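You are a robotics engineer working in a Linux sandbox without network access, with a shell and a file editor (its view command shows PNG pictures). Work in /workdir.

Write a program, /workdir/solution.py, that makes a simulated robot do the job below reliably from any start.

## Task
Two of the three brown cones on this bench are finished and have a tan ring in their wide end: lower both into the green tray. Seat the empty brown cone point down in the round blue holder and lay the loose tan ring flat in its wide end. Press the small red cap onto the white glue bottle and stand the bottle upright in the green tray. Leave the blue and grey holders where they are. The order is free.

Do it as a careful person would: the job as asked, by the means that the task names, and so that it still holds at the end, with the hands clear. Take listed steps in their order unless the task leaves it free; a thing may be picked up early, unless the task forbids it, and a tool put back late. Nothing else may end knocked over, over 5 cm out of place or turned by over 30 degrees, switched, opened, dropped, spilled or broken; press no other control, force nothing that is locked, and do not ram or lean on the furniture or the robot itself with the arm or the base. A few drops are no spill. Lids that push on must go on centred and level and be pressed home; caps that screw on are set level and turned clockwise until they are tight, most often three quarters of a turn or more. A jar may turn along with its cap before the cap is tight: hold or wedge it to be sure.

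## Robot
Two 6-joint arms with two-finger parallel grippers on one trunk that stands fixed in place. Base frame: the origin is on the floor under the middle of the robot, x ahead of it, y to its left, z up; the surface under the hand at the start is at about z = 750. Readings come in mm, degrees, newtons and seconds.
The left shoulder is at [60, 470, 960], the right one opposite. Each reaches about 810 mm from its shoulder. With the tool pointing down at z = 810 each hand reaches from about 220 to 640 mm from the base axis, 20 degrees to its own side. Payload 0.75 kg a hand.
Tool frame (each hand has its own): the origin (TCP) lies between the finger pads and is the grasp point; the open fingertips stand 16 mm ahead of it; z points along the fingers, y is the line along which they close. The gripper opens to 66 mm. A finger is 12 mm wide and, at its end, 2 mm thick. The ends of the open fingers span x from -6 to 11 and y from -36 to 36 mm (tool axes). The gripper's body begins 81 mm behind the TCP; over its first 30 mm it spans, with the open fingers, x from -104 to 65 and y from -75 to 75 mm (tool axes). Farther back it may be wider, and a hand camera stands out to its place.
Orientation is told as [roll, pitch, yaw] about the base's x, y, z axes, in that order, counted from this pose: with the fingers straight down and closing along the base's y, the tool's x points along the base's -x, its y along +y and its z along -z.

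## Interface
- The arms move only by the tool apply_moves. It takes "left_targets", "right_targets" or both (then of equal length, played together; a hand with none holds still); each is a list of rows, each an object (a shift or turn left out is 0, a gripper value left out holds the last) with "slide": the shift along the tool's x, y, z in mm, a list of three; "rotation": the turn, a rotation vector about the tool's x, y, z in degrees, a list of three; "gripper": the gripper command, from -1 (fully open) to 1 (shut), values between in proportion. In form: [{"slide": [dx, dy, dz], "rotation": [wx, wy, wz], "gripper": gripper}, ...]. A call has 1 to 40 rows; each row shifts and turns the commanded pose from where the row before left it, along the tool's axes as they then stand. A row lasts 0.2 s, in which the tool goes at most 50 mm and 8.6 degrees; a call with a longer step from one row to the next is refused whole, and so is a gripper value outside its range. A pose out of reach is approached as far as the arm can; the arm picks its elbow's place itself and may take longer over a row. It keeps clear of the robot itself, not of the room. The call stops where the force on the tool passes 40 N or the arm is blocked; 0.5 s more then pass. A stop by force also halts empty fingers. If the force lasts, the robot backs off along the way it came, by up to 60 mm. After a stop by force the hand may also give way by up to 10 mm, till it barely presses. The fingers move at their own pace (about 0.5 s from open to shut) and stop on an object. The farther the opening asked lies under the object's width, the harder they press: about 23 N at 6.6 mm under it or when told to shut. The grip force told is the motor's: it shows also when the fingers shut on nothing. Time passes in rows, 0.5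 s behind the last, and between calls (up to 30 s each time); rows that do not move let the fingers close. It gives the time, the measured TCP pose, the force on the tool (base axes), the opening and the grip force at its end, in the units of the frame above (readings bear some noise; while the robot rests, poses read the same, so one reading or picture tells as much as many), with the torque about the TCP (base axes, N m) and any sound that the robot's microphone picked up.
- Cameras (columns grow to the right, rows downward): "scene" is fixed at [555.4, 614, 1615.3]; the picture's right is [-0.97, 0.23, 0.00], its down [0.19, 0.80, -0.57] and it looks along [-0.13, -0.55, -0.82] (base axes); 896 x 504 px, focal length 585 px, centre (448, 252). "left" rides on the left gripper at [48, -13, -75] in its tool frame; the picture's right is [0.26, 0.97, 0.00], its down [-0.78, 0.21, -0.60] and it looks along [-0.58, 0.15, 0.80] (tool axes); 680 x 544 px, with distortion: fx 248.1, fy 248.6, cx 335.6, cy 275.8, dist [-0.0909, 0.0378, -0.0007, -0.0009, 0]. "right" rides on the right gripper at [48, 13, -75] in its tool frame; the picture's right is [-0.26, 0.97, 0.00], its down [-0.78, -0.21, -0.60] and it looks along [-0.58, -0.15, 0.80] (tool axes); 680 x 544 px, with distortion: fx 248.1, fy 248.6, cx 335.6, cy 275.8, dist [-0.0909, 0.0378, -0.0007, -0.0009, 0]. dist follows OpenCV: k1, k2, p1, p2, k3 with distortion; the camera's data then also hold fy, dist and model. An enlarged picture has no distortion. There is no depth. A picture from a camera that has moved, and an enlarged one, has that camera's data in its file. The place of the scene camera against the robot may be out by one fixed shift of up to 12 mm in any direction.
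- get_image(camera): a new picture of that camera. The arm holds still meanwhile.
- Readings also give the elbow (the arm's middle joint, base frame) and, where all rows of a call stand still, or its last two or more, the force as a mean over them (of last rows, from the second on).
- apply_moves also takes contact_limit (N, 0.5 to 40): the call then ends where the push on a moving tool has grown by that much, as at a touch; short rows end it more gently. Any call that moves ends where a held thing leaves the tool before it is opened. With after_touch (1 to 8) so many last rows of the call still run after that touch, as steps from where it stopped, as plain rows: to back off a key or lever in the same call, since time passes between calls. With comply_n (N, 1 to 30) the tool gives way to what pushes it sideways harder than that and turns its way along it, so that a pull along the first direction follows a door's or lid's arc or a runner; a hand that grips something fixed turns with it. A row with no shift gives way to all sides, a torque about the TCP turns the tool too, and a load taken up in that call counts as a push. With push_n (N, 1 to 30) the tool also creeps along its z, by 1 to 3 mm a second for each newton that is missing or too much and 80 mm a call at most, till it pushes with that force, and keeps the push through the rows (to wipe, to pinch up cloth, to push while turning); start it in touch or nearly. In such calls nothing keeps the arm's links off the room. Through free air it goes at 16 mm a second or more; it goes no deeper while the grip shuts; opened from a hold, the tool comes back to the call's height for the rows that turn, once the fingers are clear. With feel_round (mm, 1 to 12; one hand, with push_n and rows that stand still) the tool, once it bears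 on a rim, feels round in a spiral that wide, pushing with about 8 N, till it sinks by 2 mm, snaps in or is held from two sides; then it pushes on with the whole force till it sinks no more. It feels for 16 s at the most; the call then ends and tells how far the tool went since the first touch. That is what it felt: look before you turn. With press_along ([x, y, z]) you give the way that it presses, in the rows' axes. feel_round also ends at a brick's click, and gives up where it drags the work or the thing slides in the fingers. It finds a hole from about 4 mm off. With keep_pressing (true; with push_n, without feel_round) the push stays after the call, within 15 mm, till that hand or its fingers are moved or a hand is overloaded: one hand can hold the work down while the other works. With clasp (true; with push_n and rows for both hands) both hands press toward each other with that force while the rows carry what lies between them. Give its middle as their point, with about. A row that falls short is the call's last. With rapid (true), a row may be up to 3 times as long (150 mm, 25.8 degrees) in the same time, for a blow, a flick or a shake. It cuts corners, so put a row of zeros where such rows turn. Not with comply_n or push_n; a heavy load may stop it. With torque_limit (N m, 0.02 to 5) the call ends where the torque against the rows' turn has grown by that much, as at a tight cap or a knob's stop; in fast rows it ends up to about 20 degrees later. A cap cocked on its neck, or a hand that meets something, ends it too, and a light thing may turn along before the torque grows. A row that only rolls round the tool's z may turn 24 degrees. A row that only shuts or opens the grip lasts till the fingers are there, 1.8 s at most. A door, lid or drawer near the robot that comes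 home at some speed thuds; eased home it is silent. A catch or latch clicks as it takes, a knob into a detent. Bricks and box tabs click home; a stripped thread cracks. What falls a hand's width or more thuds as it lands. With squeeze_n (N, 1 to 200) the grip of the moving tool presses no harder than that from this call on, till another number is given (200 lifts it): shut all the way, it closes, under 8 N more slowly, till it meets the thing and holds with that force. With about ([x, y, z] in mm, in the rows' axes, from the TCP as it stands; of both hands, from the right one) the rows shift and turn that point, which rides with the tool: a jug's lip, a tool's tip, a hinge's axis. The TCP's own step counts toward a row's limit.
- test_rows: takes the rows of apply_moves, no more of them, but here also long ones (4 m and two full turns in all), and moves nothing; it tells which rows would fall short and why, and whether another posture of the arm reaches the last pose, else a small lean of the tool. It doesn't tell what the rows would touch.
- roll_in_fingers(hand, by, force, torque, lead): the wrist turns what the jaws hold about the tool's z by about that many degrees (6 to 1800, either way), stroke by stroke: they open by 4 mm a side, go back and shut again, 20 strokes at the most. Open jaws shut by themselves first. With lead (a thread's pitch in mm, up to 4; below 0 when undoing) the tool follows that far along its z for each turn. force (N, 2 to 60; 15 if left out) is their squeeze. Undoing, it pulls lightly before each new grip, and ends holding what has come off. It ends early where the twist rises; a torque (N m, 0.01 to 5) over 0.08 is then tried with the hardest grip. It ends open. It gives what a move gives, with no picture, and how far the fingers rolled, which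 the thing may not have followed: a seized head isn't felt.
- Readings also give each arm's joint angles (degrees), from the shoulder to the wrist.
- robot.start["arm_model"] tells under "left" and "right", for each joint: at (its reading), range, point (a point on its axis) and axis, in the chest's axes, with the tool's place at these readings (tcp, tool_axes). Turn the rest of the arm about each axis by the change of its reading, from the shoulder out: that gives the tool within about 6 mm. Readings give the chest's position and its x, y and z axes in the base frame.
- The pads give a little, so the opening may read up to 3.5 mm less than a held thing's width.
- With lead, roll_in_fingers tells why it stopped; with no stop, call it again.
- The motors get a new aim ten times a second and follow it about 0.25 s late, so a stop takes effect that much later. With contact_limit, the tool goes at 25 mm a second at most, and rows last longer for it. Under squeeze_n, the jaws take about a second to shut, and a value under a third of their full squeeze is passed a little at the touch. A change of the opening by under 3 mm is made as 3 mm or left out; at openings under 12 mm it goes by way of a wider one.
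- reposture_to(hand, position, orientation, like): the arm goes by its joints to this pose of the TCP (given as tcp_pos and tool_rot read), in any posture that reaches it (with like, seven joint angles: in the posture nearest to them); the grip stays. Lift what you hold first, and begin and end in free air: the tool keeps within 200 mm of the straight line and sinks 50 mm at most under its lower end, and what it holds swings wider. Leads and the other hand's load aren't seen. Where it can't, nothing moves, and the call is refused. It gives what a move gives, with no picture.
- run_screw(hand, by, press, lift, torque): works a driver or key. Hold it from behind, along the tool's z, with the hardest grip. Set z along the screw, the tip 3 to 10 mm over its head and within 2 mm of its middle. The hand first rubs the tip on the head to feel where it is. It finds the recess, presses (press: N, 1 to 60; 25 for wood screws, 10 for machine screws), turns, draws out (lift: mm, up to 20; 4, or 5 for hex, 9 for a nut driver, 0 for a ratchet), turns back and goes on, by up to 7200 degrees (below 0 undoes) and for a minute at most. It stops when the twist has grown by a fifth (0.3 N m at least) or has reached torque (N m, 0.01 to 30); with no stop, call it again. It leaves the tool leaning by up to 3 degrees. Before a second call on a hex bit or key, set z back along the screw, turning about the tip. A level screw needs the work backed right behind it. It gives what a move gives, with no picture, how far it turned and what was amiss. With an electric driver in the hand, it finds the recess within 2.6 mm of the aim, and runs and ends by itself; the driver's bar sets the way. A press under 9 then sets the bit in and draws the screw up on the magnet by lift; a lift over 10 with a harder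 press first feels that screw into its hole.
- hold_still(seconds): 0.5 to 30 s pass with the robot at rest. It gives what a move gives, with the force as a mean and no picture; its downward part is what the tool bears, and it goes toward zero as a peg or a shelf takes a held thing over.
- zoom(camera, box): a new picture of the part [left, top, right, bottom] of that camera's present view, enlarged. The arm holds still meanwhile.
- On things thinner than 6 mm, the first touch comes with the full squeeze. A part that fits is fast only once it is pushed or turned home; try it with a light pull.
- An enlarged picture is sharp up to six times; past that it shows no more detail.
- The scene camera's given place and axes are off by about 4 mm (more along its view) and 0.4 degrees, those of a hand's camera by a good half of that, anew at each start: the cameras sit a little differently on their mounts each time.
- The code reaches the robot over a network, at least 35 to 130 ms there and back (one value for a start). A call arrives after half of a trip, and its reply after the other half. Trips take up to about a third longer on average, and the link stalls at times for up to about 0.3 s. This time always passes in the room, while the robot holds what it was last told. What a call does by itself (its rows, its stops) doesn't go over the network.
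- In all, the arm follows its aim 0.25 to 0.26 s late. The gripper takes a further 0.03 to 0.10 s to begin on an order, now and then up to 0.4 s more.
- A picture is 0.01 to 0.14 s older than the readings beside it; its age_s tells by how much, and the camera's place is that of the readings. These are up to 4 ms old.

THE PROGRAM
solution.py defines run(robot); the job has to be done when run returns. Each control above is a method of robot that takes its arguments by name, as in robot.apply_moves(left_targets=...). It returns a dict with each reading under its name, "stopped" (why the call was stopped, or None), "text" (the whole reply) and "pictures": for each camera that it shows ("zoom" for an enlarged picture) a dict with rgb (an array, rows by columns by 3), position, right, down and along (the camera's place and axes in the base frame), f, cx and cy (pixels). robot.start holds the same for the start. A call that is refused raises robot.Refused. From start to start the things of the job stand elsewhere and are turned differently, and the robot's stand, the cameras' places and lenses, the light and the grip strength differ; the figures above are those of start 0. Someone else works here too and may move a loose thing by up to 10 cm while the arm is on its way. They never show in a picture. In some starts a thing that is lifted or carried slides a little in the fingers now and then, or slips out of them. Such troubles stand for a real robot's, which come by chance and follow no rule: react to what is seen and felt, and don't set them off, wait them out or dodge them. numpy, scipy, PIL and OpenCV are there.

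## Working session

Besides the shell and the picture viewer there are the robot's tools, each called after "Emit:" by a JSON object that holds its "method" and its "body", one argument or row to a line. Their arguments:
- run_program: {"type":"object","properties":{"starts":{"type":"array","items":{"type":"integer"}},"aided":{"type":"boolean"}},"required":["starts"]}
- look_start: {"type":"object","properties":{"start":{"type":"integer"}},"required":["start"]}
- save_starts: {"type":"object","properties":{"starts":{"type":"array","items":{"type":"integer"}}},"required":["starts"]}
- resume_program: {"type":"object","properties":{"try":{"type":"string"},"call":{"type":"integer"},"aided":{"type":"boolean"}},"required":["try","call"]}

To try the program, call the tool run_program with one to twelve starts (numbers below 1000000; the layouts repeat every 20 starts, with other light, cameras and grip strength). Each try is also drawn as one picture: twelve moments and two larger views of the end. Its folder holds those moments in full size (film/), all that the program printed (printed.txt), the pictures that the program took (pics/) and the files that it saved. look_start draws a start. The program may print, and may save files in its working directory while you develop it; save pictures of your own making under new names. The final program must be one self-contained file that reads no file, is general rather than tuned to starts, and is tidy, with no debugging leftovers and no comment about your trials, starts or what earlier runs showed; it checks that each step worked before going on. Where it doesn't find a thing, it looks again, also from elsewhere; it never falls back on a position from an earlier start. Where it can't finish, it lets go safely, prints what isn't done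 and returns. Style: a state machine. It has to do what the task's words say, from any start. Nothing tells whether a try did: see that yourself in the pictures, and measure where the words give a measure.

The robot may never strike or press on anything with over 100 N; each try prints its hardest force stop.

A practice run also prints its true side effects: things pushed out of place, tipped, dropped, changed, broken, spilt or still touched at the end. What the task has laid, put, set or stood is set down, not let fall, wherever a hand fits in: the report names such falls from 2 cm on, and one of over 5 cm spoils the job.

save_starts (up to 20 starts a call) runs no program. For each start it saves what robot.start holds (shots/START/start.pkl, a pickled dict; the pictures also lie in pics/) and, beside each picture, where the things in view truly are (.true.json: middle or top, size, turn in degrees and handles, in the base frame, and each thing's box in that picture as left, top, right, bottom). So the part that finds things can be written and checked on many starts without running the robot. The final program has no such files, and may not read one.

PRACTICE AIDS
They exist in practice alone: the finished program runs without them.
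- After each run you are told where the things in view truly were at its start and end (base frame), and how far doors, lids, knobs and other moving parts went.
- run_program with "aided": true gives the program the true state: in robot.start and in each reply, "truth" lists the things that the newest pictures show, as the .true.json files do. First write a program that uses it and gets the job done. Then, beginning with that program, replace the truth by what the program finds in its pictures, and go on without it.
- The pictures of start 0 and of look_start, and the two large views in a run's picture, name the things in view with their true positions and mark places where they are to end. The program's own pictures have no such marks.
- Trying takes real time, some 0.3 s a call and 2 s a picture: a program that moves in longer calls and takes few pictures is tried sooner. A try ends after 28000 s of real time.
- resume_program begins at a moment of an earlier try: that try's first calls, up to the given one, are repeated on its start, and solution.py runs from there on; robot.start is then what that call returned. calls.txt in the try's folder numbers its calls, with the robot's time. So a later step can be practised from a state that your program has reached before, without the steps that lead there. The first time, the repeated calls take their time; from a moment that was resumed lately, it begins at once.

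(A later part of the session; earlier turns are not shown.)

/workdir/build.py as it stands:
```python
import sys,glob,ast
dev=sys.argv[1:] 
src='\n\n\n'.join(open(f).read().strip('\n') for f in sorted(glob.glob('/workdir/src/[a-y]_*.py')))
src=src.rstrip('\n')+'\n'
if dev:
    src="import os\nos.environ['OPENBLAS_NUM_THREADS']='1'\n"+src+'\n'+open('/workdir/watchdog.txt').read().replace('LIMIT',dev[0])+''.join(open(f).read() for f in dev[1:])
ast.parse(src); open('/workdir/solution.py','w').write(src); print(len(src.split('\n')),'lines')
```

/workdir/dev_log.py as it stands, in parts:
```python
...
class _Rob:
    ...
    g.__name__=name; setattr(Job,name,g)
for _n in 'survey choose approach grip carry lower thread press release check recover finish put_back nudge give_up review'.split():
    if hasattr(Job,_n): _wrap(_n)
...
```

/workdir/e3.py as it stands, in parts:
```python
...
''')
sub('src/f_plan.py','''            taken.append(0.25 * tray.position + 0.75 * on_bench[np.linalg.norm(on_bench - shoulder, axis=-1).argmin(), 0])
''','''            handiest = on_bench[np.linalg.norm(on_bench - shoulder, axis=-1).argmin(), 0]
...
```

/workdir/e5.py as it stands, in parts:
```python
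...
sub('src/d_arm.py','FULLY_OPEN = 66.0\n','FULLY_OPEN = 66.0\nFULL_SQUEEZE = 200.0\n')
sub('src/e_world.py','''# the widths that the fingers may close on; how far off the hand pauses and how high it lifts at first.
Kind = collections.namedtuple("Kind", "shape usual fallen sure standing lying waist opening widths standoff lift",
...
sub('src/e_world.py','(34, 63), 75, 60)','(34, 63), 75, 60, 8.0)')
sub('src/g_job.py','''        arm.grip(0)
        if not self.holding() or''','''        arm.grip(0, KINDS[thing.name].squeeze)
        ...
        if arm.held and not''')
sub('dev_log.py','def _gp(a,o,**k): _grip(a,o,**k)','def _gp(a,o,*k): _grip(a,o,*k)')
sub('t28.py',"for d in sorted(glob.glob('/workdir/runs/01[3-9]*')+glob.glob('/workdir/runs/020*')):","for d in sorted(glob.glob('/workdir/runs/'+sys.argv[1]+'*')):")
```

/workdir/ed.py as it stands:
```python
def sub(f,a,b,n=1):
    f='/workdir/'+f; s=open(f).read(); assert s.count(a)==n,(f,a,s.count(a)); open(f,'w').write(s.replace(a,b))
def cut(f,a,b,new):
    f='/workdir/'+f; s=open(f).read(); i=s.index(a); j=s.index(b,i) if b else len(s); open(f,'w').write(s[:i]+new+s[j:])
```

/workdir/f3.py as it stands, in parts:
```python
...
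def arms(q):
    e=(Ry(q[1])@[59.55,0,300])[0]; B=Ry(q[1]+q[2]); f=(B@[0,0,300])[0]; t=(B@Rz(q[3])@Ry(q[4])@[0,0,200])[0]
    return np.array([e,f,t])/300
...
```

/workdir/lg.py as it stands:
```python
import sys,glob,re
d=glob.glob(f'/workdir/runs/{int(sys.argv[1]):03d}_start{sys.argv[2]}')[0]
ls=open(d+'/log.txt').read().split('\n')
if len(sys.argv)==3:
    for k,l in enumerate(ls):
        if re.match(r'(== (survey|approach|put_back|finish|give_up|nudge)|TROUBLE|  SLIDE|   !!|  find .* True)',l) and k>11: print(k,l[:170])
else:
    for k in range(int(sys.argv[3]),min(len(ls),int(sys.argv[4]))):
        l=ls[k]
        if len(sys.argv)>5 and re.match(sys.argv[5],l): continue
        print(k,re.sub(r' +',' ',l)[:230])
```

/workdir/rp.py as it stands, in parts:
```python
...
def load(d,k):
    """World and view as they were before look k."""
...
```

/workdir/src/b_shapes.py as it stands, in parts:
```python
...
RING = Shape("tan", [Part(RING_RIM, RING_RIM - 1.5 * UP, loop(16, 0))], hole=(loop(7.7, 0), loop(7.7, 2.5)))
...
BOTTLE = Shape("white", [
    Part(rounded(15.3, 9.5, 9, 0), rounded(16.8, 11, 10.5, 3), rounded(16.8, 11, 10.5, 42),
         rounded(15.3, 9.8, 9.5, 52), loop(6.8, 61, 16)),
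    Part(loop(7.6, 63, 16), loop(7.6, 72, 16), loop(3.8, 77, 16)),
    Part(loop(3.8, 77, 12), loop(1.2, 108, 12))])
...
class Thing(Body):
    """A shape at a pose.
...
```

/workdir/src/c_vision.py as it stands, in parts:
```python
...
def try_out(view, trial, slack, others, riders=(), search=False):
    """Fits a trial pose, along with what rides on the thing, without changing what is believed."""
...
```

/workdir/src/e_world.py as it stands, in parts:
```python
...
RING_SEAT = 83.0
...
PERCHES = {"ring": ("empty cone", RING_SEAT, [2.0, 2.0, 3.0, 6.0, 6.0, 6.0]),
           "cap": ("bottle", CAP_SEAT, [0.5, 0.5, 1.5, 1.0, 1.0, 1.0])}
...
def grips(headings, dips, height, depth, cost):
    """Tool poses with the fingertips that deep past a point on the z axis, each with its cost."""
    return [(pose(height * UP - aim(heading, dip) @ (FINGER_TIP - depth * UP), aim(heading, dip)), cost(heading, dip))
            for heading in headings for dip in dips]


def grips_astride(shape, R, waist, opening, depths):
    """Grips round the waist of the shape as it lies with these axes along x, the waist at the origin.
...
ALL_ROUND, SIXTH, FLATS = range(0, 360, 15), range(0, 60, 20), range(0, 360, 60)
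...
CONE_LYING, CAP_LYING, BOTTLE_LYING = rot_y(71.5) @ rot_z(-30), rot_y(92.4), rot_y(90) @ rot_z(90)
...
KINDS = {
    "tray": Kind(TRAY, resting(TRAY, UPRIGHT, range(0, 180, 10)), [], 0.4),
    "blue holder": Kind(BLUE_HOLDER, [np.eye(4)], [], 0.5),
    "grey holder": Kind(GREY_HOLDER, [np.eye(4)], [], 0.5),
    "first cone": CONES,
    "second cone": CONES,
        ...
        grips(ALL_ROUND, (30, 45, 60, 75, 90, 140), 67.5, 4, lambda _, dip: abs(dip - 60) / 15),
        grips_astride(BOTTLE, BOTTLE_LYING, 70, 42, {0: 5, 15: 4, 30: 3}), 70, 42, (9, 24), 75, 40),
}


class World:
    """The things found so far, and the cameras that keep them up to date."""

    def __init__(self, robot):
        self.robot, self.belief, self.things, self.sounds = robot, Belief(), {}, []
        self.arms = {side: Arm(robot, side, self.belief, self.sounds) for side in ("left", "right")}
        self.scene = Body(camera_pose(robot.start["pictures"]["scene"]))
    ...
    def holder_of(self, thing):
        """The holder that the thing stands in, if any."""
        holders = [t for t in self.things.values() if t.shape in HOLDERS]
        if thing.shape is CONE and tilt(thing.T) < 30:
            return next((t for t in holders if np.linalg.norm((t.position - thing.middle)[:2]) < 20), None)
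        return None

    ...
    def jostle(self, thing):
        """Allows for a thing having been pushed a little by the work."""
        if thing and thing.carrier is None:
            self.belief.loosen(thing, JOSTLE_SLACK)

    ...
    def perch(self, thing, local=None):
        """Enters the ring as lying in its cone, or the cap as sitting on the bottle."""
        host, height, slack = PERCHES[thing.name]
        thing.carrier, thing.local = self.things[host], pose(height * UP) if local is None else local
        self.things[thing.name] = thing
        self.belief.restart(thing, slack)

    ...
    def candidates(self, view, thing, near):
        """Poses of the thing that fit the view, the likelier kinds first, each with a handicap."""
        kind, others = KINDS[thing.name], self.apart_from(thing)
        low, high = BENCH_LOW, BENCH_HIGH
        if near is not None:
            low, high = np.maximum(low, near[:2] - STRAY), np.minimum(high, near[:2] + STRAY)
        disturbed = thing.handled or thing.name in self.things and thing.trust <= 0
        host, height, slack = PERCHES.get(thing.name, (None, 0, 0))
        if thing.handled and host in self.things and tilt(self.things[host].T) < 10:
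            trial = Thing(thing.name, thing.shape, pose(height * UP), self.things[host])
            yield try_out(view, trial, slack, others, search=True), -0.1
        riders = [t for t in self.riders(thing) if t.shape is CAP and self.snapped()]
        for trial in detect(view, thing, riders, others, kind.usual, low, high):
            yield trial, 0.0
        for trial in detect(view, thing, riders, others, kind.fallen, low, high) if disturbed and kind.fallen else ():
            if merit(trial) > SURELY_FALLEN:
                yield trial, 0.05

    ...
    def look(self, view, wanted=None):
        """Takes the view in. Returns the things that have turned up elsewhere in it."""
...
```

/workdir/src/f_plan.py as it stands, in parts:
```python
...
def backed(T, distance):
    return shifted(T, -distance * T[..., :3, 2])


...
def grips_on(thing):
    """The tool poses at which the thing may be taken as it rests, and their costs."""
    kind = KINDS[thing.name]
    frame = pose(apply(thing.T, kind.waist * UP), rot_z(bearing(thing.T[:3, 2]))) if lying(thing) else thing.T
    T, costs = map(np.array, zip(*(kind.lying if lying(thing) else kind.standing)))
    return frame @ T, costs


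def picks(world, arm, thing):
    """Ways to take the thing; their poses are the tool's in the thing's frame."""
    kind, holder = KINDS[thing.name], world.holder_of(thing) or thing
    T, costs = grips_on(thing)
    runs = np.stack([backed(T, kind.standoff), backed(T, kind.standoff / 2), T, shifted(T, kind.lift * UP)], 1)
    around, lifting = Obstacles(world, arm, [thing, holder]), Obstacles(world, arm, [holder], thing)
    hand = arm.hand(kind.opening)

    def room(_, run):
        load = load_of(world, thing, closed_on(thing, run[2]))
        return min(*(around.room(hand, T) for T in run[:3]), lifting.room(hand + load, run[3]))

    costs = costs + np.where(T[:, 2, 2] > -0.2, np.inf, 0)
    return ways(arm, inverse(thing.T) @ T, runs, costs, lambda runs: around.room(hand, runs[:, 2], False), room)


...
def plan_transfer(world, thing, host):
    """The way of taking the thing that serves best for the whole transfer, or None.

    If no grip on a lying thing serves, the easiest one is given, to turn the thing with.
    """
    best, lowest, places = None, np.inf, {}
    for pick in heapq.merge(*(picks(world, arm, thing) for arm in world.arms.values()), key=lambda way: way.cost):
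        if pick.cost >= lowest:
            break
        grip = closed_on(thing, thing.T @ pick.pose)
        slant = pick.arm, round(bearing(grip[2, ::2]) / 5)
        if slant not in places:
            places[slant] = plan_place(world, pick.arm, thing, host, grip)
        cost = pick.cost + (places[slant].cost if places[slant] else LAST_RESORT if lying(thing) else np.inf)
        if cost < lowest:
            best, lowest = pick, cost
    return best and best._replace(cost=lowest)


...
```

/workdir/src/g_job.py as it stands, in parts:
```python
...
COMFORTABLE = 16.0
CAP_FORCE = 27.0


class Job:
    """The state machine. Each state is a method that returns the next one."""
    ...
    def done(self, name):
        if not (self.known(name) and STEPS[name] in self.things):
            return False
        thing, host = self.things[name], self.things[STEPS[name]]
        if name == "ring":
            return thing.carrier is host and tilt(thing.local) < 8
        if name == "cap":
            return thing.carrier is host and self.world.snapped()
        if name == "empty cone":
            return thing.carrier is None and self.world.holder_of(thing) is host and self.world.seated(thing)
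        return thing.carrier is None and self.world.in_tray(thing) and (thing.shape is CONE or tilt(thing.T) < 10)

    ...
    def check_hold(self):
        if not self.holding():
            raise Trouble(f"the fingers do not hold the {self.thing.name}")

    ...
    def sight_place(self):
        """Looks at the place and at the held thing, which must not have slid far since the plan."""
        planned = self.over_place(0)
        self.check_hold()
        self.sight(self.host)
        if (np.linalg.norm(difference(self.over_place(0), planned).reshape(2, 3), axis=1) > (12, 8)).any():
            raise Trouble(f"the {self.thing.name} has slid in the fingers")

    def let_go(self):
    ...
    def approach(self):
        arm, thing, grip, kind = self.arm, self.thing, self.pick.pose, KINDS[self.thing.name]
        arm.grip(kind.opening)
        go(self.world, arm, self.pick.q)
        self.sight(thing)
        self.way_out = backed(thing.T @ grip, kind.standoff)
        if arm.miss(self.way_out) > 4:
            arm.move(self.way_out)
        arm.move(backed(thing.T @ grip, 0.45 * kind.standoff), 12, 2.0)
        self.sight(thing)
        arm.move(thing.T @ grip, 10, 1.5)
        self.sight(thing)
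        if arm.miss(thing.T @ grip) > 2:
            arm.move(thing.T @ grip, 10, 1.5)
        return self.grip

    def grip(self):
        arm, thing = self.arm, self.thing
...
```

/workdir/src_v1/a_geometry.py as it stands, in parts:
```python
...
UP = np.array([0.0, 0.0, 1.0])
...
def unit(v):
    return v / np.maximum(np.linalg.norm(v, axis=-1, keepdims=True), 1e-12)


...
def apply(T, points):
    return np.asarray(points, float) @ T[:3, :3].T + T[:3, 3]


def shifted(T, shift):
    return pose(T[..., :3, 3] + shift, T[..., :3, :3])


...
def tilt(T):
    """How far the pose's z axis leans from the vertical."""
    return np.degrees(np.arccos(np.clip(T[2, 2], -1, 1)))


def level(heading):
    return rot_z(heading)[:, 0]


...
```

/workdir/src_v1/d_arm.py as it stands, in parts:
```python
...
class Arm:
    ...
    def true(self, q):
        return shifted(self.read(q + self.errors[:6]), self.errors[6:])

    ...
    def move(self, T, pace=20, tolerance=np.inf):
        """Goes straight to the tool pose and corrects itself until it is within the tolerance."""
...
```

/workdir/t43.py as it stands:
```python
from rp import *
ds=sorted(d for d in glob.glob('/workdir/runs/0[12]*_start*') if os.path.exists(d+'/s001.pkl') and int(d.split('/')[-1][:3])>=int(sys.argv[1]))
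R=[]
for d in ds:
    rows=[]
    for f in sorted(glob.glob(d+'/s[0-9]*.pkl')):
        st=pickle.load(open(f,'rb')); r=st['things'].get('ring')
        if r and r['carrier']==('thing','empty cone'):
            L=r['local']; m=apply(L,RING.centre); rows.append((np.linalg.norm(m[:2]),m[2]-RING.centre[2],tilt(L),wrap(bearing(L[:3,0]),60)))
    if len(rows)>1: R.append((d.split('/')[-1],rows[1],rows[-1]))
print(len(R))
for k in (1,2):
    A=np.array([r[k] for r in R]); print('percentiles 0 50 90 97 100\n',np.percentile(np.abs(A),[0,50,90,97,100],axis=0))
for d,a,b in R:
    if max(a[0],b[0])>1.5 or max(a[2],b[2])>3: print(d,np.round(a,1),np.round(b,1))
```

```bash
cd /workdir && cat dev_fault.py; sed -n 1,122p src/a_geometry.py | grep -n "^def \|^class \|^[A-Z_]* =" ; sed -n 150,239p src/b_shapes.py
```

```text
import os
_START=int(re.search(r'start(\d+)',os.getcwd())[1])
# start number -> (thing, when); tens digit picks the case
_CASES={0:('cap','aim'),1:('cap','lift'),2:('ring','lift'),3:('ring','hover'),4:('first cone','mid'),5:('empty cone','mid'),6:('bottle','lift'),7:('bottle','hover'),8:('empty cone','askew'),9:('ring','off'),10:('cap','hover'),11:('empty cone','lift'),12:('cap','mid'),13:('ring','mid'),14:('bottle','mid'),15:('empty cone','hover'),16:('first cone','tray'),17:('second cone','tray'),18:('first cone','far'),19:('empty cone','far'),20:('bottle','tray'),21:('second cone','far')}
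_CASE=_CASES.get((_START-1000)//20) if _START>=1000 else None
_DONE=[]
def _drop(job):
    _DONE.append(1); L('FAULT',_CASE); job.arm.grip(KINDS[job.thing.name].opening); job.arm.grip(0); raise Trouble('stopped: slipped (injected)')
def _due(job,when): return _CASE==(job.thing.name,when) and not _DONE
def _inject(name,before):
    f=getattr(Job,name)
    def g(self): before(self); return f(self)
    g.__name__=name; setattr(Job,name,g)
def _carry(job):
    if _due(job,'lift'): _drop(job)
    if _due(job,'mid'):
        a=job.arm; spots=[job.thing.middle*[1,1,0]+r*level(h) for r in (70,100,130) for h in range(0,360,30)]
        spots=[s for s in spots if s[0]>370]
        cloud=np.vstack([apply(t.T,t.shape.cloud) for t in job.things.values() if job.thing not in (t,t.carrier)])
        a.move(shifted(a.T,(930-a.T[2,3])*UP))
        if job.thing.shape is BOTTLE and _START%2: spots=[job.host.position*[1,1,0]+[x,y,0] for x in (-60,-30) for y in (-60,0,60)]
        for s in sorted(spots,key=lambda s:-min(np.linalg.norm(cloud[:,:2]-s[:2],axis=1).min(),90)+0.05*np.linalg.norm(s[:2]-job.thing.middle[:2])):
            h=bearing(s-a.shoulder)+(_START*37)%90-45; dip={CONE:85,RING:70}.get(job.thing.shape,30)
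            T=pose(s+900*UP,aim(h,dip)); q,c=postures(a,np.array([[T,shifted(T,-60*UP)]]))
            if c[0]<np.inf: break
        travel(job.world,a,q[0,0])
        a.move(shifted(a.T,(800-apply(job.thing.T,job.thing.shape.points)[:,2].min())*UP))
        _drop(job)
    if _due(job,'tray') or _due(job,'far'):
        a=job.arm; rng=np.random.default_rng(_START); tray=job.things['tray']
        cloud=np.vstack([apply(t.T,t.shape.cloud) for t in job.things.values() if job.thing not in (t,t.carrier)])
        for _ in range(3000):
            s=apply(tray.T,[rng.uniform(-70,70),rng.uniform(-90,90),0]) if _CASE[1]=='tray' else np.array([rng.uniform(450,680),a.outward*rng.uniform(250,470),750])
            if np.linalg.norm(cloud[:,:2]-s[:2],axis=1).min()<(55 if _CASE[1]=='tray' else 80): continue
            R=aim(bearing(s-a.shoulder)+rng.uniform(-50,50),rng.uniform(30,70))@rot_z(rng.uniform(-100,100))
            T=pose(s+125*UP,R); q,c=postures(a,np.array([[shifted(T,50*UP),T]]))
            if c[0]<8 and Obstacles(job.world,a,carried=job.thing).room(a.hand(),T)>10: break
        travel(job.world,a,q[0,0]); a.move(T); _drop(job)
def _lower(job):
    if _due(job,'hover'): _drop(job)
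    if _due(job,'askew'): _DONE.append(1); job.place=job.place._replace(pose=shifted(job.place.pose,7*UP)@pose(R=rot_z(30-wrap(bearing(job.place.pose[:3,0]),60))))
    if _due(job,'off'): _DONE.append(1); job.place=job.place._replace(pose=shifted(job.place.pose,np.array([9,7,8])))
_inject('carry',_carry); _inject('lower',_lower)
if _CASE==('cap','aim'):
    _pb0=Arm.probe
    def _pb1(a,T):
        if not _DONE:
            _DONE.append(1); L('FAULT aim'); d=4.5*unit((a.held.position-a.camera.position)*[1,1,0])@rot_z(90*(_START%4))
            a.move(shifted(a.T,d),8,1.0); T=shifted(T,d)
        return _pb0(a,T)
    Arm.probe=_pb1
if _CASE:
    _first={'cap':['first cone','second cone','cap'],'bottle':['first cone','second cone','cap','bottle'],'ring':['first cone','empty cone','ring'],'empty cone':['first cone','empty cone'],'first cone':['first cone'],'second cone':['first cone','second cone']}[_CASE[0]]
    _choose=Job.choose
    def _ch(self):
        for n in STEPS:
            if n not in _first: self.attempts[n]=99
        return _choose(self)
    _ch.__name__='choose'; Job.choose=_ch
28:BENCH_Z = 750.0
29:UP = np.array([0.0, 0.0, 1.0])
30:FINGERS_DOWN = np.diag([-1.0, 1.0, -1.0])
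33:def unit(v):
37:def wrap(angle, period=360.0):
41:def rot(axis, angle):
55:def from_rotvec(v):
59:def to_rotvec(R):
63:def pose(position=(0, 0, 0), R=np.eye(3)):
69:def inverse(T):
73:def apply(T, points):
77:def shifted(T, shift):
81:def nudged(T, step, pivot=None):
88:def difference(A, B):
93:def lever(pivot, axes=np.eye(3)):
98:def between(A, B, mm, degrees):
105:def bearing(v):
109:def tilt(T):
114:def level(heading):
118:def aim(heading, dip):
WRIST = Shape("black", [Part(box((15, 68), (-40, 40), (-64, -111))),
                        Part(box((15, 36), (-75, 75), (-76, -125))),
                        Part(box((-35, 35), (-45, 45), (-111, -235)))])
LINK = Shape("black", [Part(box((-45, 45), (-50, 50), (-40, 340)))])
PLATFORM = Part(box((-300, 195), (-600, 600), (780, 838)))


class Body:
    """Something with an uncertain pose: on its own, or riding on a carrier."""

    centre = np.zeros(3)

    def __init__(self, local, carrier=None):
        self.local, self.carrier = local, carrier

    @property
    def T(self):
        return self.local if self.carrier is None else self.carrier.T @ self.local

    @property
    def position(self):
        return self.T[:3, 3]

    @property
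    def middle(self):
        return apply(self.T, self.centre)

    def ride(self, carrier):
        self.local = self.T if carrier is None else inverse(carrier.T) @ self.T
        self.carrier = carrier

    def levers(self):
        """How the pose moves with a correction of this body and of each of its carriers."""
        if self.carrier is None:
            return {self: lever(self.middle)}
        return {self: lever(self.middle, self.carrier.T[:3, :3]), **self.carrier.levers()}

    def correct(self, step):
        self.local = nudged(self.local, step, apply(self.local, self.centre))


class Thing(Body):
    """A shape at a pose.

    seen is the share of its outline in the last view and quality how well that fitted. witnesses
    tells, for each viewpoint, how well the pose was borne out from there.
    """

    def __init__(self, name, shape, local, carrier=None):
        super().__init__(local, carrier)
        self.name, self.shape, self.centre = name, shape, shape.centre
        self.seen, self.quality, self.witnesses = 0.0, 0.0, {}
        self.handled, self.tan_seen = False, []

    @property
    def trust(self):
        """Over 0 if the pose is likely right; it takes two witnesses to reach 1."""
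        return sum(min(weight, 0.9) for weight in self.witnesses.values())

    def at(self, T):
        return Thing(self.name, self.shape, T)


class Belief:
    """One covariance for the errors of all cameras, arms and things."""

    def __init__(self):
        self.covariance = np.zeros((0, 0))
        self.spans = {}

    def restart(self, owner, slack):
        if owner not in self.spans:
            self.spans[owner] = slice(len(self.covariance), len(self.covariance) + len(slack))
            self.covariance = np.pad(self.covariance, (0, len(slack)))
        self.covariance[self.spans[owner], :] = self.covariance[:, self.spans[owner]] = 0
        self.loosen(owner, slack)

    def loosen(self, owner, slack):
        self.covariance[self.spans[owner], self.spans[owner]] += np.diag(np.square(slack) + 1e-6)

    def levers(self, body):
        matrix = np.zeros((6, len(self.covariance)))
        for owner, part in body.levers().items():
            if owner in self.spans:
                matrix[:, self.spans[owner]] = part
        return matrix

    def correct(self, step):
        for owner, span in self.spans.items():
            owner.correct(step[span])
```

```bash
cd /workdir && python - <<'E'
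from ed import *
sub('src/e_world.py','''        grips_astride(BOTTLE, BOTTLE_LYING, 70, 42, {0: 5, 15: 4, 30: 3}), 70, 42, (9, 24), 75, 40),
}
''','''        grips_astride(BOTTLE, BOTTLE_LYING, 70, 42, {0: 5, 15: 4, 30: 3}), 70, 42, (9, 24), 75, 40),
}
# A ring that has lodged on its cone's rim leaves no room for a grip: the shut fingertips go into its hole.
LODGED_RING = KINDS["ring"]._replace(standing=grips(ALL_ROUND, (80, 90, 100), 0, 1, lambda _, dip: abs(dip - 90) / 10),
                                     opening=0)


def kind_of(thing):
    return LODGED_RING if thing.shape is RING and isinstance(thing.carrier, Thing) else KINDS[thing.name]
''')
sub('src/e_world.py','yield try_out(view, trial, slack, others, search=True), -0.1','yield try_out(view, trial, 3 * np.array(slack), others, search=True), -0.1')
sub('src/f_plan.py','''    kind = KINDS[thing.name]
    frame = pose''','''    kind = kind_of(thing)
    frame = pose''')
sub('src/f_plan.py','kind, holder = KINDS[thing.name], world.holder_of(thing) or thing\n','kind, holder = kind_of(thing), world.holder_of(thing) or thing.carrier or thing\n')
sub('src/f_plan.py','''        if pick.cost >= lowest:
            break
''','''        if kind_of(thing) is LODGED_RING:
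            return pick
        if pick.cost >= lowest:
            break
''')
sub('src/g_job.py','return thing.carrier is host and tilt(thing.local) < 8','return thing.carrier is host and tilt(thing.local) < 8 and np.hypot(*apply(thing.local, RING.centre)[:2]) < 2.3')
sub('src/g_job.py','self.pick.pose, KINDS[self.thing.name]\n','self.pick.pose, kind_of(self.thing)\n')
sub('src/g_job.py','''        return self.grip

''','''        return self.centre if kind is LODGED_RING else self.grip

    def centre(self):
        """Draws a lodged ring to the middle of its cone, and a little beyond for the play in its hole."""
        way = apply(self.host.T, RING_SEAT * UP + RING.centre) - self.thing.middle
        self.arm.move(shifted(self.arm.T, way + 1.5 * unit(way * [1, 1, 0])), 4, 1.5)
        self.way_out = backed(self.arm.T, LODGED_RING.standoff)
        self.world.jostle(self.host)
        self.world.perch(self.thing)
        self.thing.witnesses = {"hand": 0.6}
        return self.check

''')
sub('src/g_job.py','''        self.check_hold()
        self.let_go()
        if thing.name in PERCHES:''','''        self.check_hold()
        if thing.shape is RING:
            self.arm.grip(self.arm.opening + GUIDING_GAP)
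        self.let_go()
        if thing.name in PERCHES:''')
sub('src/g_job.py','CAP_FORCE = 27.0\n','CAP_FORCE = 27.0\nGUIDING_GAP = 4.5  # opened by this much, the fingers let the ring slide down between them but not aside\n')
sub('dev_log.py',"'survey choose approach grip","'survey choose approach centre grip")
sub('dev_fault.py',"pose=shifted(job.place.pose,np.array([9,7,8])))","pose=shifted(job.place.pose,(5,7,9,12,16)[_START%5]*level(_START*77)+(2+_START%5)*UP))")
E
python - <<'E'
import sys; sys.path.insert(0,'/workdir')
from rp import *
w,v,st=load('/workdir/runs/025_start72',53); w.look(v); r=w.things['ring']; r.handled=True
t0=time.time(); way=plan_transfer(w,r,w.things['empty cone']); print(way.cost,way.arm.side,way.q,way.pose,time.time()-t0)
E
python build.py 2400 dev_log.py dev_fault.py; awk 'length>120{print FILENAME": "FNR}' src/*.py
```

```text
0.04987868469969084 left [-44.39  16.71  97.16  -3.5   62.73  -2.32] [[-0.97  0.26  0.    3.86]
 [ 0.26  0.97 -0.   -1.04]
 [ 0.    0.   -1.   15.3 ]
 [ 0.    0.    0.    1.  ]] 0.09671735763549805
2168 lines
src/g_job.py: 57
```

```bash
cd /workdir && python - <<'E'
from ed import *
sub('src/g_job.py','''            return thing.carrier is host and tilt(thing.local) < 8 and np.hypot(*apply(thing.local, RING.centre)[:2]) < 2.3''','''            aside = np.hypot(*apply(thing.local, RING.centre)[:2])
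            return thing.carrier is host and tilt(thing.local) < 8 and aside < 2.3''')
E
python build.py 2400 dev_log.py dev_fault.py
```

```text
2169 lines
```

Emit:
{"method": "run_program", "body": {
  "starts": [1180,1181,1182,1183,1189,1191,1192,1198],
  "aided": true
}}

```text
start 1180: the program ran to its end; ended at 216 s after 106 calls; force stops 0; side effects: none; picture: runs/026_start1180/film.png
truly, at the start (base frame, mm): finished cone middle [405.0, 243.0, 804.0], turned -90.0 degrees; green packing tray middle [620.0, 93.0, 775.0], turned -90.0 degrees; finished cone middle [450.0, -97.0, 804.0], turned -90.0 degrees; brown cone middle [636.0, 342.0, 799.0], turned -152.0 degrees; blue cone holder top [405.0, 243.0, 755.0], turned -90.0 degrees; tan ring middle [374.0, 381.0, 758.0], turned -14.0 degrees; glue bottle middle [395.0, -4.0, 804.0], turned 101.0 degrees; green packing tray top [620.0, 93.0, 754.0], turned -90.0 degrees; cone holder middle [450.0, -97.0, 776.0], turned -90.0 degrees; glue bottle cap middle [400.0, -180.0, 767.0], turned -90.0 degrees; cone holder middle [405.0, 243.0, 776.0], turned -90.0 degrees; marker pen middle [700.0, -157.0, 759.0], turned -90.0 degrees
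truly, at the end (base frame, mm): finished cone middle [600.0, 115.0, 772.0], turned 28.0 degrees; green packing tray middle [620.0, 93.0, 775.0], turned -90.0 degrees; finished cone middle [450.0, -97.0, 804.0], turned -90.0 degrees; brown cone middle [406.0, 243.0, 804.0], turned 150.0 degrees; blue cone holder top [406.0, 243.0, 755.0], turned -90.0 degrees; tan ring middle [406.0, 243.0, 845.0], turned 29.0 degrees; glue bottle middle [395.0, -4.0, 804.0], turned 101.0 degrees; green packing tray top [620.0, 93.0, 754.0], turned -90.0 degrees; cone holder middle [406.0, 243.0, 776.0], turned -90.0 degrees; glue bottle cap middle [400.0, -180.0, 767.0], turned -90.0 degrees; cone holder middle [450.0, -97.0, 776.0], turned -90.0 degrees
approach: the ring has moved
Not done: a finished cone is not in the tray; the cap is not pressed onto the bottle; the bottle does not stand in the tray

start 1181: the program ran to its end; ended at 187 s after 96 calls; force stops 0; side effects: none; picture: runs/026_start1181/film.png
truly, at the start (base frame, mm): finished cone middle [355.0, 148.0, 804.0], turned -90.0 degrees; green packing tray middle [570.0, -2.0, 775.0], turned -90.0 degrees; finished cone middle [400.0, -192.0, 804.0], turned -90.0 degrees; brown cone middle [610.0, 248.0, 799.0], turned 164.0 degrees; blue cone holder top [355.0, 148.0, 755.0], turned -90.0 degrees; tan ring middle [399.0, 305.0, 758.0], turned -82.0 degrees; glue bottle middle [335.0, -43.0, 804.0], turned 91.0 degrees; green packing tray top [570.0, -2.0, 754.0], turned -90.0 degrees; cone holder middle [400.0, -192.0, 776.0], turned -90.0 degrees; glue bottle cap middle [350.0, 70.0, 767.0], turned -90.0 degrees; cone holder middle [355.0, 148.0, 776.0], turned -90.0 degrees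; marker pen middle [650.0, -252.0, 759.0], turned -90.0 degrees
truly, at the end (base frame, mm): finished cone middle [550.0, 19.0, 772.0], turned 29.0 degrees; green packing tray middle [570.0, -2.0, 775.0], turned -90.0 degrees; finished cone middle [400.0, -192.0, 804.0], turned -90.0 degrees; brown cone middle [353.0, 148.0, 804.0], turned 90.0 degrees; blue cone holder top [353.0, 148.0, 755.0], turned -90.0 degrees; tan ring middle [353.0, 148.0, 845.0], turned -90.0 degrees; glue bottle middle [335.0, -43.0, 804.0], turned 91.0 degrees; green packing tray top [570.0, -2.0, 754.0], turned -90.0 degrees; cone holder middle [353.0, 148.0, 776.0], turned -90.0 degrees; cone holder middle [400.0, -192.0, 776.0], turned -90.0 degrees; glue bottle cap middle [350.0, 70.0, 767.0], turned -90.0 degrees
truly, parts that move: drill quill slides from 0 (shut) to 46 (open) mm: -0 at the start, -0 to -0 on the way, -0 at the end; drill chuck turns from 0 (shut) to 360 (open) degrees: 0 at the start, 0 to 0 on the way, 0 at the end
Not done: a finished cone is not in the tray; the cap is not pressed onto the bottle; the bottle does not stand in the tray

start 1182: the program ran to its end; ended at 219 s after 117 calls; force stops 0; side effects: none; picture: runs/026_start1182/film.png
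truly, at the start (base frame, mm): finished cone middle [375.0, 50.0, 804.0], turned -90.0 degrees; green packing tray middle [590.0, -100.0, 775.0], turned -90.0 degrees; finished cone middle [420.0, -290.0, 804.0], turned -90.0 degrees; brown cone middle [661.0, 100.0, 799.0], turned -93.0 degrees; blue cone holder top [375.0, 50.0, 755.0], turned -90.0 degrees; tan ring middle [419.0, 186.0, 758.0], turned -63.0 degrees; glue bottle middle [406.0, -74.0, 804.0], turned -22.0 degrees; green packing tray top [590.0, -100.0, 754.0], turned -90.0 degrees; glue bottle cap middle [400.0, -180.0, 767.0], turned -90.0 degrees; cone holder middle [420.0, -290.0, 776.0], turned -90.0 degrees; cone holder middle [375.0, 50.0, 776.0], turned -90.0 degrees
truly, at the end (base frame, mm): finished cone middle [602.0, -92.0, 772.0], turned 30.0 degrees; green packing tray middle [590.0, -100.0, 775.0], turned -90.0 degrees; finished cone middle [420.0, -290.0, 804.0], turned -90.0 degrees; brown cone middle [375.0, 50.0, 804.0], turned -150.0 degrees; blue cone holder top [375.0, 50.0, 755.0], turned -90.0 degrees; tan ring middle [375.0, 50.0, 845.0], turned -30.0 degrees; glue bottle middle [406.0, -74.0, 804.0], turned -22.0 degrees; green packing tray top [590.0, -100.0, 754.0], turned -90.0 degrees; glue bottle cap middle [400.0, -180.0, 767.0], turned -90.0 degrees; cone holder middle [420.0, -290.0, 776.0], turned -90.0 degrees; cone holder middle [375.0, 50.0, 776.0], turned -90.0 degrees
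Not done: a finished cone is not in the tray; the cap is not pressed onto the bottle; the bottle does not stand in the tray

start 1183: the program ran to its end; ended at 208 s after 105 calls; force stops 0; side effects: none; picture: runs/026_start1183/film.png
truly, at the start (base frame, mm): finished cone middle [405.0, 16.0, 804.0], turned -90.0 degrees; green packing tray middle [620.0, -134.0, 775.0], turned -90.0 degrees; finished cone middle [450.0, -324.0, 804.0], turned -90.0 degrees; brown cone middle [497.0, 139.0, 799.0], turned -68.0 degrees; blue cone holder top [405.0, 16.0, 755.0], turned -90.0 degrees; tan ring middle [384.0, 232.0, 758.0], turned 37.0 degrees; glue bottle middle [400.0, -219.0, 804.0], turned -179.0 degrees; green packing tray top [620.0, -134.0, 754.0], turned -90.0 degrees; cone holder middle [450.0, -324.0, 776.0], turned -90.0 degrees; glue bottle cap middle [400.0, -80.0, 767.0], turned -90.0 degrees; cone holder middle [405.0, 16.0, 776.0], turned -90.0 degrees; marker pen middle [700.0, -384.0, 759.0], turned -90.0 degrees
truly, at the end (base frame, mm): finished cone middle [589.0, -84.0, 772.0], turned -135.0 degrees; green packing tray middle [620.0, -134.0, 775.0], turned -90.0 degrees; finished cone middle [450.0, -324.0, 804.0], turned -90.0 degrees; brown cone middle [405.0, 15.0, 804.0], turned -89.0 degrees; blue cone holder top [405.0, 15.0, 755.0], turned -89.0 degrees; tan ring middle [405.0, 14.0, 845.0], turned -149.0 degrees; glue bottle middle [400.0, -219.0, 804.0], turned -179.0 degrees; glue bottle cap middle [400.0, -80.0, 767.0], turned -90.0 degrees; cone holder middle [450.0, -324.0, 776.0], turned -90.0 degrees; cone holder middle [405.0, 15.0, 776.0], turned -89.0 degrees
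Not done: a finished cone is not in the tray; the cap is not pressed onto the bottle; the bottle does not stand in the tray

start 1189: the program ran to its end; ended at 184 s after 98 calls; force stops 0; side effects: none; picture: runs/026_start1189/film.png
truly, at the start (base frame, mm): finished cone middle [405.0, 58.0, 804.0], turned -90.0 degrees; green packing tray middle [620.0, -92.0, 775.0], turned -90.0 degrees; finished cone middle [450.0, -282.0, 804.0], turned -90.0 degrees; brown cone middle [634.0, 95.0, 799.0], turned 172.0 degrees; blue cone holder top [405.0, 58.0, 755.0], turned -90.0 degrees; tan ring middle [515.0, 237.0, 758.0], turned 153.0 degrees; glue bottle middle [377.0, -29.0, 804.0], turned 74.0 degrees; green packing tray top [620.0, -92.0, 754.0], turned -90.0 degrees; glue bottle cap middle [400.0, -130.0, 767.0], turned -90.0 degrees; cone holder middle [450.0, -282.0, 776.0], turned -90.0 degrees; cone holder middle [405.0, 58.0, 776.0], turned -90.0 degrees
truly, at the end (base frame, mm): finished cone middle [557.0, -50.0, 772.0], turned -120.0 degrees; green packing tray middle [620.0, -92.0, 775.0], turned -90.0 degrees; finished cone middle [450.0, -282.0, 804.0], turned -90.0 degrees; brown cone middle [406.0, 57.0, 804.0], turned 150.0 degrees; blue cone holder top [406.0, 57.0, 755.0], turned -90.0 degrees; tan ring middle [406.0, 57.0, 845.0], turned 150.0 degrees; glue bottle middle [377.0, -29.0, 804.0], turned 74.0 degrees; green packing tray top [620.0, -92.0, 754.0], turned -90.0 degrees; glue bottle cap middle [400.0, -130.0, 767.0], turned -90.0 degrees; cone holder middle [450.0, -282.0, 776.0], turned -90.0 degrees; cone holder middle [406.0, 57.0, 776.0], turned -90.0 degrees
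Not done: a finished cone is not in the tray; the cap is not pressed onto the bottle; the bottle does not stand in the tray

start 1191: the program ran to its end; ended at 203 s after 107 calls; force stops 0; side effects: none; picture: runs/026_start1191/film.png
truly, at the start (base frame, mm): finished cone middle [355.0, 147.0, 804.0], turned -90.0 degrees; green packing tray middle [570.0, -3.0, 775.0], turned -90.0 degrees; finished cone middle [400.0, -193.0, 804.0], turned -90.0 degrees; brown cone middle [543.0, 250.0, 799.0], turned -45.0 degrees; blue cone holder top [355.0, 147.0, 755.0], turned -90.0 degrees; tan ring middle [460.0, 373.0, 758.0], turned -15.0 degrees; glue bottle middle [329.0, -59.0, 804.0], turned -147.0 degrees; green packing tray top [570.0, -3.0, 754.0], turned -90.0 degrees; cone holder middle [400.0, -193.0, 776.0], turned -90.0 degrees; glue bottle cap middle [350.0, 70.0, 767.0], turned -90.0 degrees; cone holder middle [355.0, 147.0, 776.0], turned -90.0 degrees; marker pen middle [650.0, -253.0, 759.0], turned -90.0 degrees
truly, at the end (base frame, mm): finished cone middle [543.0, 23.0, 772.0], turned -1.0 degrees; green packing tray middle [570.0, -3.0, 775.0], turned -90.0 degrees; finished cone middle [400.0, -193.0, 804.0], turned -90.0 degrees; brown cone middle [355.0, 147.0, 804.0], turned -90.0 degrees; blue cone holder top [355.0, 147.0, 755.0], turned -90.0 degrees; tan ring middle [355.0, 147.0, 845.0], turned -30.0 degrees; glue bottle middle [329.0, -59.0, 804.0], turned -147.0 degrees; green packing tray top [570.0, -3.0, 754.0], turned -90.0 degrees; cone holder middle [355.0, 147.0, 776.0], turned -90.0 degrees; cone holder middle [400.0, -193.0, 776.0], turned -90.0 degrees; glue bottle cap middle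 [350.0, 70.0, 767.0], turned -90.0 degrees
truly, parts that move: drill chuck turns from 0 (shut) to 360 (open) degrees: 0 at the start, 0 to 0 on the way, 0 at the end
approach: the ring has moved
Not done: a finished cone is not in the tray; the cap is not pressed onto the bottle; the bottle does not stand in the tray

start 1192: the program ran to its end; ended at 177 s after 94 calls; force stops 0; side effects: none; picture: runs/026_start1192/film.png
truly, at the start (base frame, mm): finished cone middle [355.0, 168.0, 804.0], turned -90.0 degrees; green packing tray middle [570.0, 18.0, 775.0], turned -90.0 degrees; finished cone middle [400.0, -172.0, 804.0], turned -90.0 degrees; brown cone middle [635.0, 237.0, 799.0], turned 94.0 degrees; blue cone holder top [355.0, 168.0, 755.0], turned -90.0 degrees; tan ring middle [349.0, 270.0, 758.0], turned 103.0 degrees; glue bottle middle [341.0, -2.0, 804.0], turned -112.0 degrees; green packing tray top [570.0, 18.0, 754.0], turned -90.0 degrees; glue bottle cap middle [350.0, 70.0, 767.0], turned -90.0 degrees; cone holder middle [400.0, -172.0, 776.0], turned -90.0 degrees; cone holder middle [355.0, 168.0, 776.0], turned -90.0 degrees
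truly, at the end (base frame, mm): finished cone middle [551.0, 40.0, 772.0], turned 151.0 degrees; green packing tray middle [570.0, 18.0, 775.0], turned -90.0 degrees; finished cone middle [400.0, -172.0, 804.0], turned -90.0 degrees; brown cone middle [355.0, 167.0, 804.0], turned 31.0 degrees; blue cone holder top [355.0, 167.0, 755.0], turned -89.0 degrees; tan ring middle [354.0, 167.0, 845.0], turned -29.0 degrees; glue bottle middle [341.0, -2.0, 804.0], turned -112.0 degrees; green packing tray top [570.0, 18.0, 754.0], turned -90.0 degrees; cone holder middle [355.0, 167.0, 776.0], turned -89.0 degrees; cone holder middle [400.0, -172.0, 776.0], turned -90.0 degrees; glue bottle cap middle [350.0, 70.0, 767.0], turned -90.0 degrees
Not done: a finished cone is not in the tray; the cap is not pressed onto the bottle; the bottle does not stand in the tray

start 1198: the program ran to its end; ended at 192 s after 99 calls; force stops 0; side effects: none; picture: runs/026_start1198/film.png
truly, at the start (base frame, mm): finished cone middle [374.0, 50.0, 804.0], turned -90.0 degrees; green packing tray middle [589.0, -100.0, 775.0], turned -90.0 degrees; finished cone middle [419.0, -290.0, 804.0], turned -90.0 degrees; brown cone middle [525.0, 157.0, 799.0], turned -128.0 degrees; blue cone holder top [374.0, 50.0, 755.0], turned -90.0 degrees; tan ring middle [416.0, 296.0, 758.0], turned 102.0 degrees; glue bottle middle [378.0, -125.0, 804.0], turned 121.0 degrees; green packing tray top [589.0, -100.0, 754.0], turned -90.0 degrees; glue bottle cap middle [400.0, -180.0, 767.0], turned -90.0 degrees; cone holder middle [419.0, -290.0, 776.0], turned -90.0 degrees; cone holder middle [374.0, 50.0, 776.0], turned -90.0 degrees
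truly, at the end (base frame, mm): finished cone middle [563.0, -64.0, 772.0], turned 45.0 degrees; green packing tray middle [589.0, -100.0, 775.0], turned -90.0 degrees; finished cone middle [419.0, -290.0, 804.0], turned -90.0 degrees; brown cone middle [374.0, 49.0, 804.0], turned 150.0 degrees; blue cone holder top [374.0, 49.0, 755.0], turned -90.0 degrees; tan ring middle [374.0, 49.0, 845.0], turned 90.0 degrees; glue bottle middle [378.0, -125.0, 804.0], turned 121.0 degrees; green packing tray top [589.0, -100.0, 754.0], turned -90.0 degrees; glue bottle cap middle [400.0, -180.0, 767.0], turned -90.0 degrees; cone holder middle [419.0, -290.0, 776.0], turned -90.0 degrees; cone holder middle [374.0, 49.0, 776.0], turned -90.0 degrees
Not done: a finished cone is not in the tray; the cap is not pressed onto the bottle; the bottle does not stand in the tray
```

```bash
cd /workdir && grep -c "== centre" runs/026*/log.txt; for s in 1182 1183; do n=$(grep -n "== release ring" runs/026_start$s/log.txt | head -1 | cut -d: -f1); python lg.py 026 $s $n $((n+36)) 'errors' | cut -c1-170; done; python t43.py 26
```

```text
runs/026_start1180/log.txt:0
runs/026_start1181/log.txt:0
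runs/026_start1182/log.txt:0
runs/026_start1183/log.txt:0
runs/026_start1189/log.txt:0
runs/026_start1191/log.txt:0
runs/026_start1192/log.txt:0
runs/026_start1198/log.txt:0
136  grip 61.0 -> 60.6 0.0
137  grip 66.0 -> 65.5 0.2
138 == check ring call 107 t 198.4 real 304
139  move [372.3 41.5 930.4] calls 108..108 miss 0.9 [ 0.5 0.4 0.7 -0.2 0. -0. ] F [ 8.9 -12.4 2.4]
140  look 29 left 0.2s tray 0.7 0.60 | blue 0.5 0.95 | ring 1.0 0.89 e[ 0 -4 0] t4/1 | bott 0.3 0.61 | empt 1.0 0.88 e[-1 -3 -1] t0/1 | firs 1.0 0.98 
141  errors [ 0.4 -0.1 -0.1 -1.5 1.6 -1.9 5.4 -1.2 -1.7] in tool [11.7 7.4 84.8] axis [-12. -11. -99.] doubt 1.4
142 == choose ring call 109 t 201.0 real 308
143 == review ring call 109 t 201.0 real 308
144  look 30 right 0.1s tray 0.7 1.00 | ring 0.0 0.00 e[ 0 -4 0] t4/1 | empt 0.0 0.00 e[-1 -3 -1] t0/1 | firs 1.0 0.99 
145  errors [ 0.2 0.2 -0.2 -0.2 -0.8 -1.1 -4.1 -5.5 0.3] in tool [ 66.6 246.2 125.9] axis [-32. -3. -95.] doubt 1.9
146  look 31 left 0.2s tray 0.7 0.78 | blue 0.7 0.89 | ring 1.0 0.98 e[-1 -4 1] t3/1 | bott 1.0 0.88 | empt 0.7 0.94 e[-1 -3 -1] t0/1 | firs 1.0 0.99 
147  errors [ 0.3 -0.2 -0.1 -1.2 1.6 -2.1 4.7 -1.4 -2.1] in tool [-21.8 1.2 157.6] axis [-41. -5. -91.] doubt 1.1
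148 == survey ring call 115 t 215.9 real 323
149  look 32 scene 0.1s tray 1.0 0.93 | blue 0.8 0.98 | grey 0.6 0.95 | ring 1.0 0.98 e[-1 -4 1] t3/1 | bott 0.9 0.80 | cap 0.6 0.95 | seco 0.7 0.98 | empt 0.7 0.91 e[-1 
150 == choose ring call 117 t 219.3 real 327
151 == finish ring call 117 t 219.3 real 327
152 
134  grip 61.1 -> 61.6 0.1
135  grip 66.0 -> 65.5 0.1
136 == check ring call 95 t 183.3 real 284
137  move [408.7 21.2 930.3] calls 96..96 miss 2.9 [-1.7 -0.8 -2.2 0.2 -0.1 -0. ] F [ 10.3 -16.2 2.8]
138  look 28 left 0.1s tray 0.2 0.91 | ring 1.0 0.84 e[5 5 0] t2/0 | bott 0.7 0.48 | cap 1.0 1.00 | empt 1.0 0.94 e[ 6 4 -1] t0/0 
139  errors [ 0.3 -0.2 0.5 0.5 2.1 1.3 10.1 0.7 0.3] in tool [-11.2 0.9 82.2] axis [ 13. -1. -99.] doubt 1.4
140 == choose ring call 97 t 185.9 real 288
141 == review ring call 97 t 185.9 real 288
142  look 29 right 0.1s tray 0.7 0.98 | ring 0.0 0.00 e[5 5 0] t2/0 | empt 0.0 0.00 e[ 6 4 -1] t0/0 | firs 1.0 0.91 
143  errors [ 2.2 0. 0.1 -5.9 -1.4 -3.4 3.9 7.2 -1. ] in tool [ 81.4 236.9 117.9] axis [-37. 3. -93.] doubt 1.9
144  look 30 left 0.2s tray 0.8 0.93 | blue 0.7 1.00 | ring 1.0 0.85 e[5 5 0] t0/0 | grey 0.2 0.87 | cap 0.9 0.99 | empt 0.7 0.85 e[ 5 5 -1] t0/0 | seco 0.3 1.00 | firs 1
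145  errors [ 0.4 -0.2 0.3 0.5 2. 1.4 10.3 0.7 0.8] in tool [-18.5 1.6 158.9] axis [-39. 1. -92.] doubt 1.0
146 == survey ring call 103 t 204.5 real 308
147  look 31 scene 0.2s tray 1.0 0.94 | blue 0.8 1.00 | ring 0.6 0.93 e[5 5 1] t0/0 | bott 1.0 0.49 | grey 0.6 0.83 | cap 0.3 0.00 | empt 0.5 0.80 e[ 5 5 -1] t0/0 | seco 
148 == choose ring call 105 t 208.1 real 312
149 == finish ring call 105 t 208.1 real 312
150 
8
percentiles 0 50 90 97 100
 [[ 0.37 81.51  1.49  0.17]
 [ 0.51 82.82  2.67  0.64]
 [ 1.   83.57  4.17  1.63]
 [ 1.47 84.21  4.22  2.06]
 [ 1.67 84.48  4.24  2.25]]
percentiles 0 50 90 97 100
 [[ 0.05 82.94  0.86  0.02]
 [ 0.51 83.56  2.05  0.37]
 [ 0.91 84.21  3.02  1.24]
 [ 1.24 84.59  3.28  1.72]
 [ 1.38 84.75  3.39  1.92]]
026_start1181 [ 0.5 81.5  4.1 -2.3] [ 0.2 83.7  1.7 -1.9]
026_start1182 [ 0.5 82.9  4.1 -0.8] [ 0.5 84.   3.4 -0.3]
026_start1189 [ 1.7 82.4  2.8  0.9] [ 1.4 83.2  2.9  0.9]
026_start1191 [ 0.5 83.1  4.2 -1.4] [ 0.7 82.9  2.2  0.2]
```

```bash
cd /workdir && for s in 1182 1183 1189; do n=$(grep -n "== release ring" runs/026_start$s/log.txt | head -1 | cut -d: -f1); python lg.py 026 $s $((n-5)) $((n)) 'errors' | cut -c1-200; done; grep -n "def _lower" -A4 solution.py
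```

```text
131  move [377.1 36.5 894.5] calls 99..102 miss 0.6 [-0.1 -0.3 0.4 -0.2 0.1 0. ] F [ 7.3 -11.1 2.3]
132  look 28 left 0.2s tray 0.6 0.95 | blue 0.4 0.95 | ring 0.9 0.85 e[ 0 -3 -1] t0/3 | bott 0.2 0.51 | empt 0.5 0.99 e[ 0 -3 -1] t0/1 | firs 1.0 0.97 
133  errors [ 0.4 -0.1 -0.1 -1.6 1.7 -1.9 5.4 -1.3 -1.7] in tool [ 5.5 -0.2 15.9] axis [-13. -3. -99.] doubt 1.1
134  move [377. 36.4 876.7] calls 104..105 miss 0.9 [ 0.3 0.1 -0.8 0. 0.1 -0. ] F [ 6.8 -9. 1. ]
135 == release ring call 105 t 195.8 real 301
129  move [416.8 17.4 893.8] calls 87..88 miss 0.8 [ 0.7 0.3 -0.2 0.1 -0.1 0. ] F [ 0.5 0.1 -2.7]
130  look 27 left 0.2s tray 0.2 0.90 | ring 0.9 0.81 e[ 5 4 -1] t0/1 | bott 0.5 0.44 | cap 1.0 1.00 | empt 0.0 0.00 e[ 6 4 -1] t0/0 
131  errors [ 0.3 -0.2 0.5 0.4 2.2 1.3 10.2 0.5 0.3] in tool [ 2.8 -0.1 14.3] axis [ 16. 0. -99.] doubt 1.4
132  move [417. 17.3 875.7] calls 90..93 miss 0.7 [ 0.1 -0.2 0.6 -0.2 -0.1 -0.2] F [ 8.4 -11.6 2.9]
133 == release ring call 93 t 181.2 real 281
118  move [393.6 77.1 896.4] calls 81..82 miss 0.6 [ 0.2 -0.5 0. 0. 0.1 -0.1] F [-2.2 4.9 -3.6]
119  look 24 left 0.2s tray 0.6 0.95 | blue 0.6 0.99 | ring 0.9 0.79 e[-1 13 -1] t0/1 | bott 0.8 0.63 | empt 0.2 0.97 e[-2 12 -1] t0/1 | firs 0.7 1.00 
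120  errors [-1. 0.1 -0.4 4.8 1.5 0.7 -0.5 5.6 -2.2] in tool [ 5.3 0.1 15.6] axis [-17. -1. -99.] doubt 1.2
121  move [393.6 77.1 878.4] calls 84..86 miss 0.7 [-0.5 0.1 0.5 0.1 0.1 0.2] F [-9.1 11.9 -3.6]
122 == release ring call 86 t 161.0 real 275
2148:def _lower(job):
2149-    if _due(job,'hover'): _drop(job)
2150-    if _due(job,'askew'): _DONE.append(1); job.place=job.place._replace(pose=shifted(job.place.pose,7*UP)@pose(R=rot_z(30-wrap(bearing(job.place.pose[:3,0]),60))))
2151-    if _due(job,'off'): _DONE.append(1); job.place=job.place._replace(pose=shifted(job.place.pose,(5,7,9,12,16)[_START%5]*level(_START*77)+(2+_START%5)*UP))
2152-_inject('carry',_carry); _inject('lower',_lower)
```

```bash
cd /workdir && cat > dev_resume.py <<'E'


def run(robot):
    import json
    d,k,handled,extra=RESUME
    st=pickle.load(open(f'{d}/s{k:03d}.pkl','rb'))
    rob=_Rob(robot); start=dict(robot.start); start['pictures']={}
    for c in ('scene','left','right'):
        p=json.load(open(f'{d}/pics/000_{c}.json')); p['rgb']=np.ascontiguousarray(cv2.imread(f'{d}/pics/000_{c}.png')[...,::-1]); start['pictures'][c]=p
    rob.start=start; job=Job(rob); _LAST['job']=job; w=job.world; w.scene.local=st['scene']; job.calibrated=True
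    for h,a in w.arms.items():
        x=st['arms'][h]; a.errors=x['errors']; a.T=a.true(a.q); a.camera.local=x['camera']
    for n,x in st['things'].items():
        t=w.things[n]=Thing(n,KINDS[n].shape,x['local']); t.witnesses=dict(x['wit']); t.handled=n in handled; t.tan_seen=[float(n!='empty cone')]
    def ref(r): return None if r is None else w.scene if r[0]=='scene' else w.arms[r[1]].camera if r[0]=='camera' else w.arms[r[1]] if r[0]=='arm' else w.things[r[1]]
    for n,x in st['things'].items(): w.things[n].carrier=ref(x['carrier'])
    w.belief.covariance=st['cov']; w.belief.spans={ref(o):slice(a,b) for o,a,b in st['spans']}
    exec(extra); job.run()
E
cat > dev_case.py <<'E'

RESUME=('/workdir/runs/025_start72',51,list(KINDS),"w.sounds.append('snap')")
E
python build.py 2400 dev_log.py dev_case.py dev_resume.py; sed -n 168,173p runs/025_start72/calls.txt | cut -c1-150
```

```text
2128 lines
168 323.6 s apply_moves
169 324.6 s apply_moves
170 327.2 s apply_moves
171 327.3 s get_image
172 331.7 s apply_moves
173 331.8 s get_image
```

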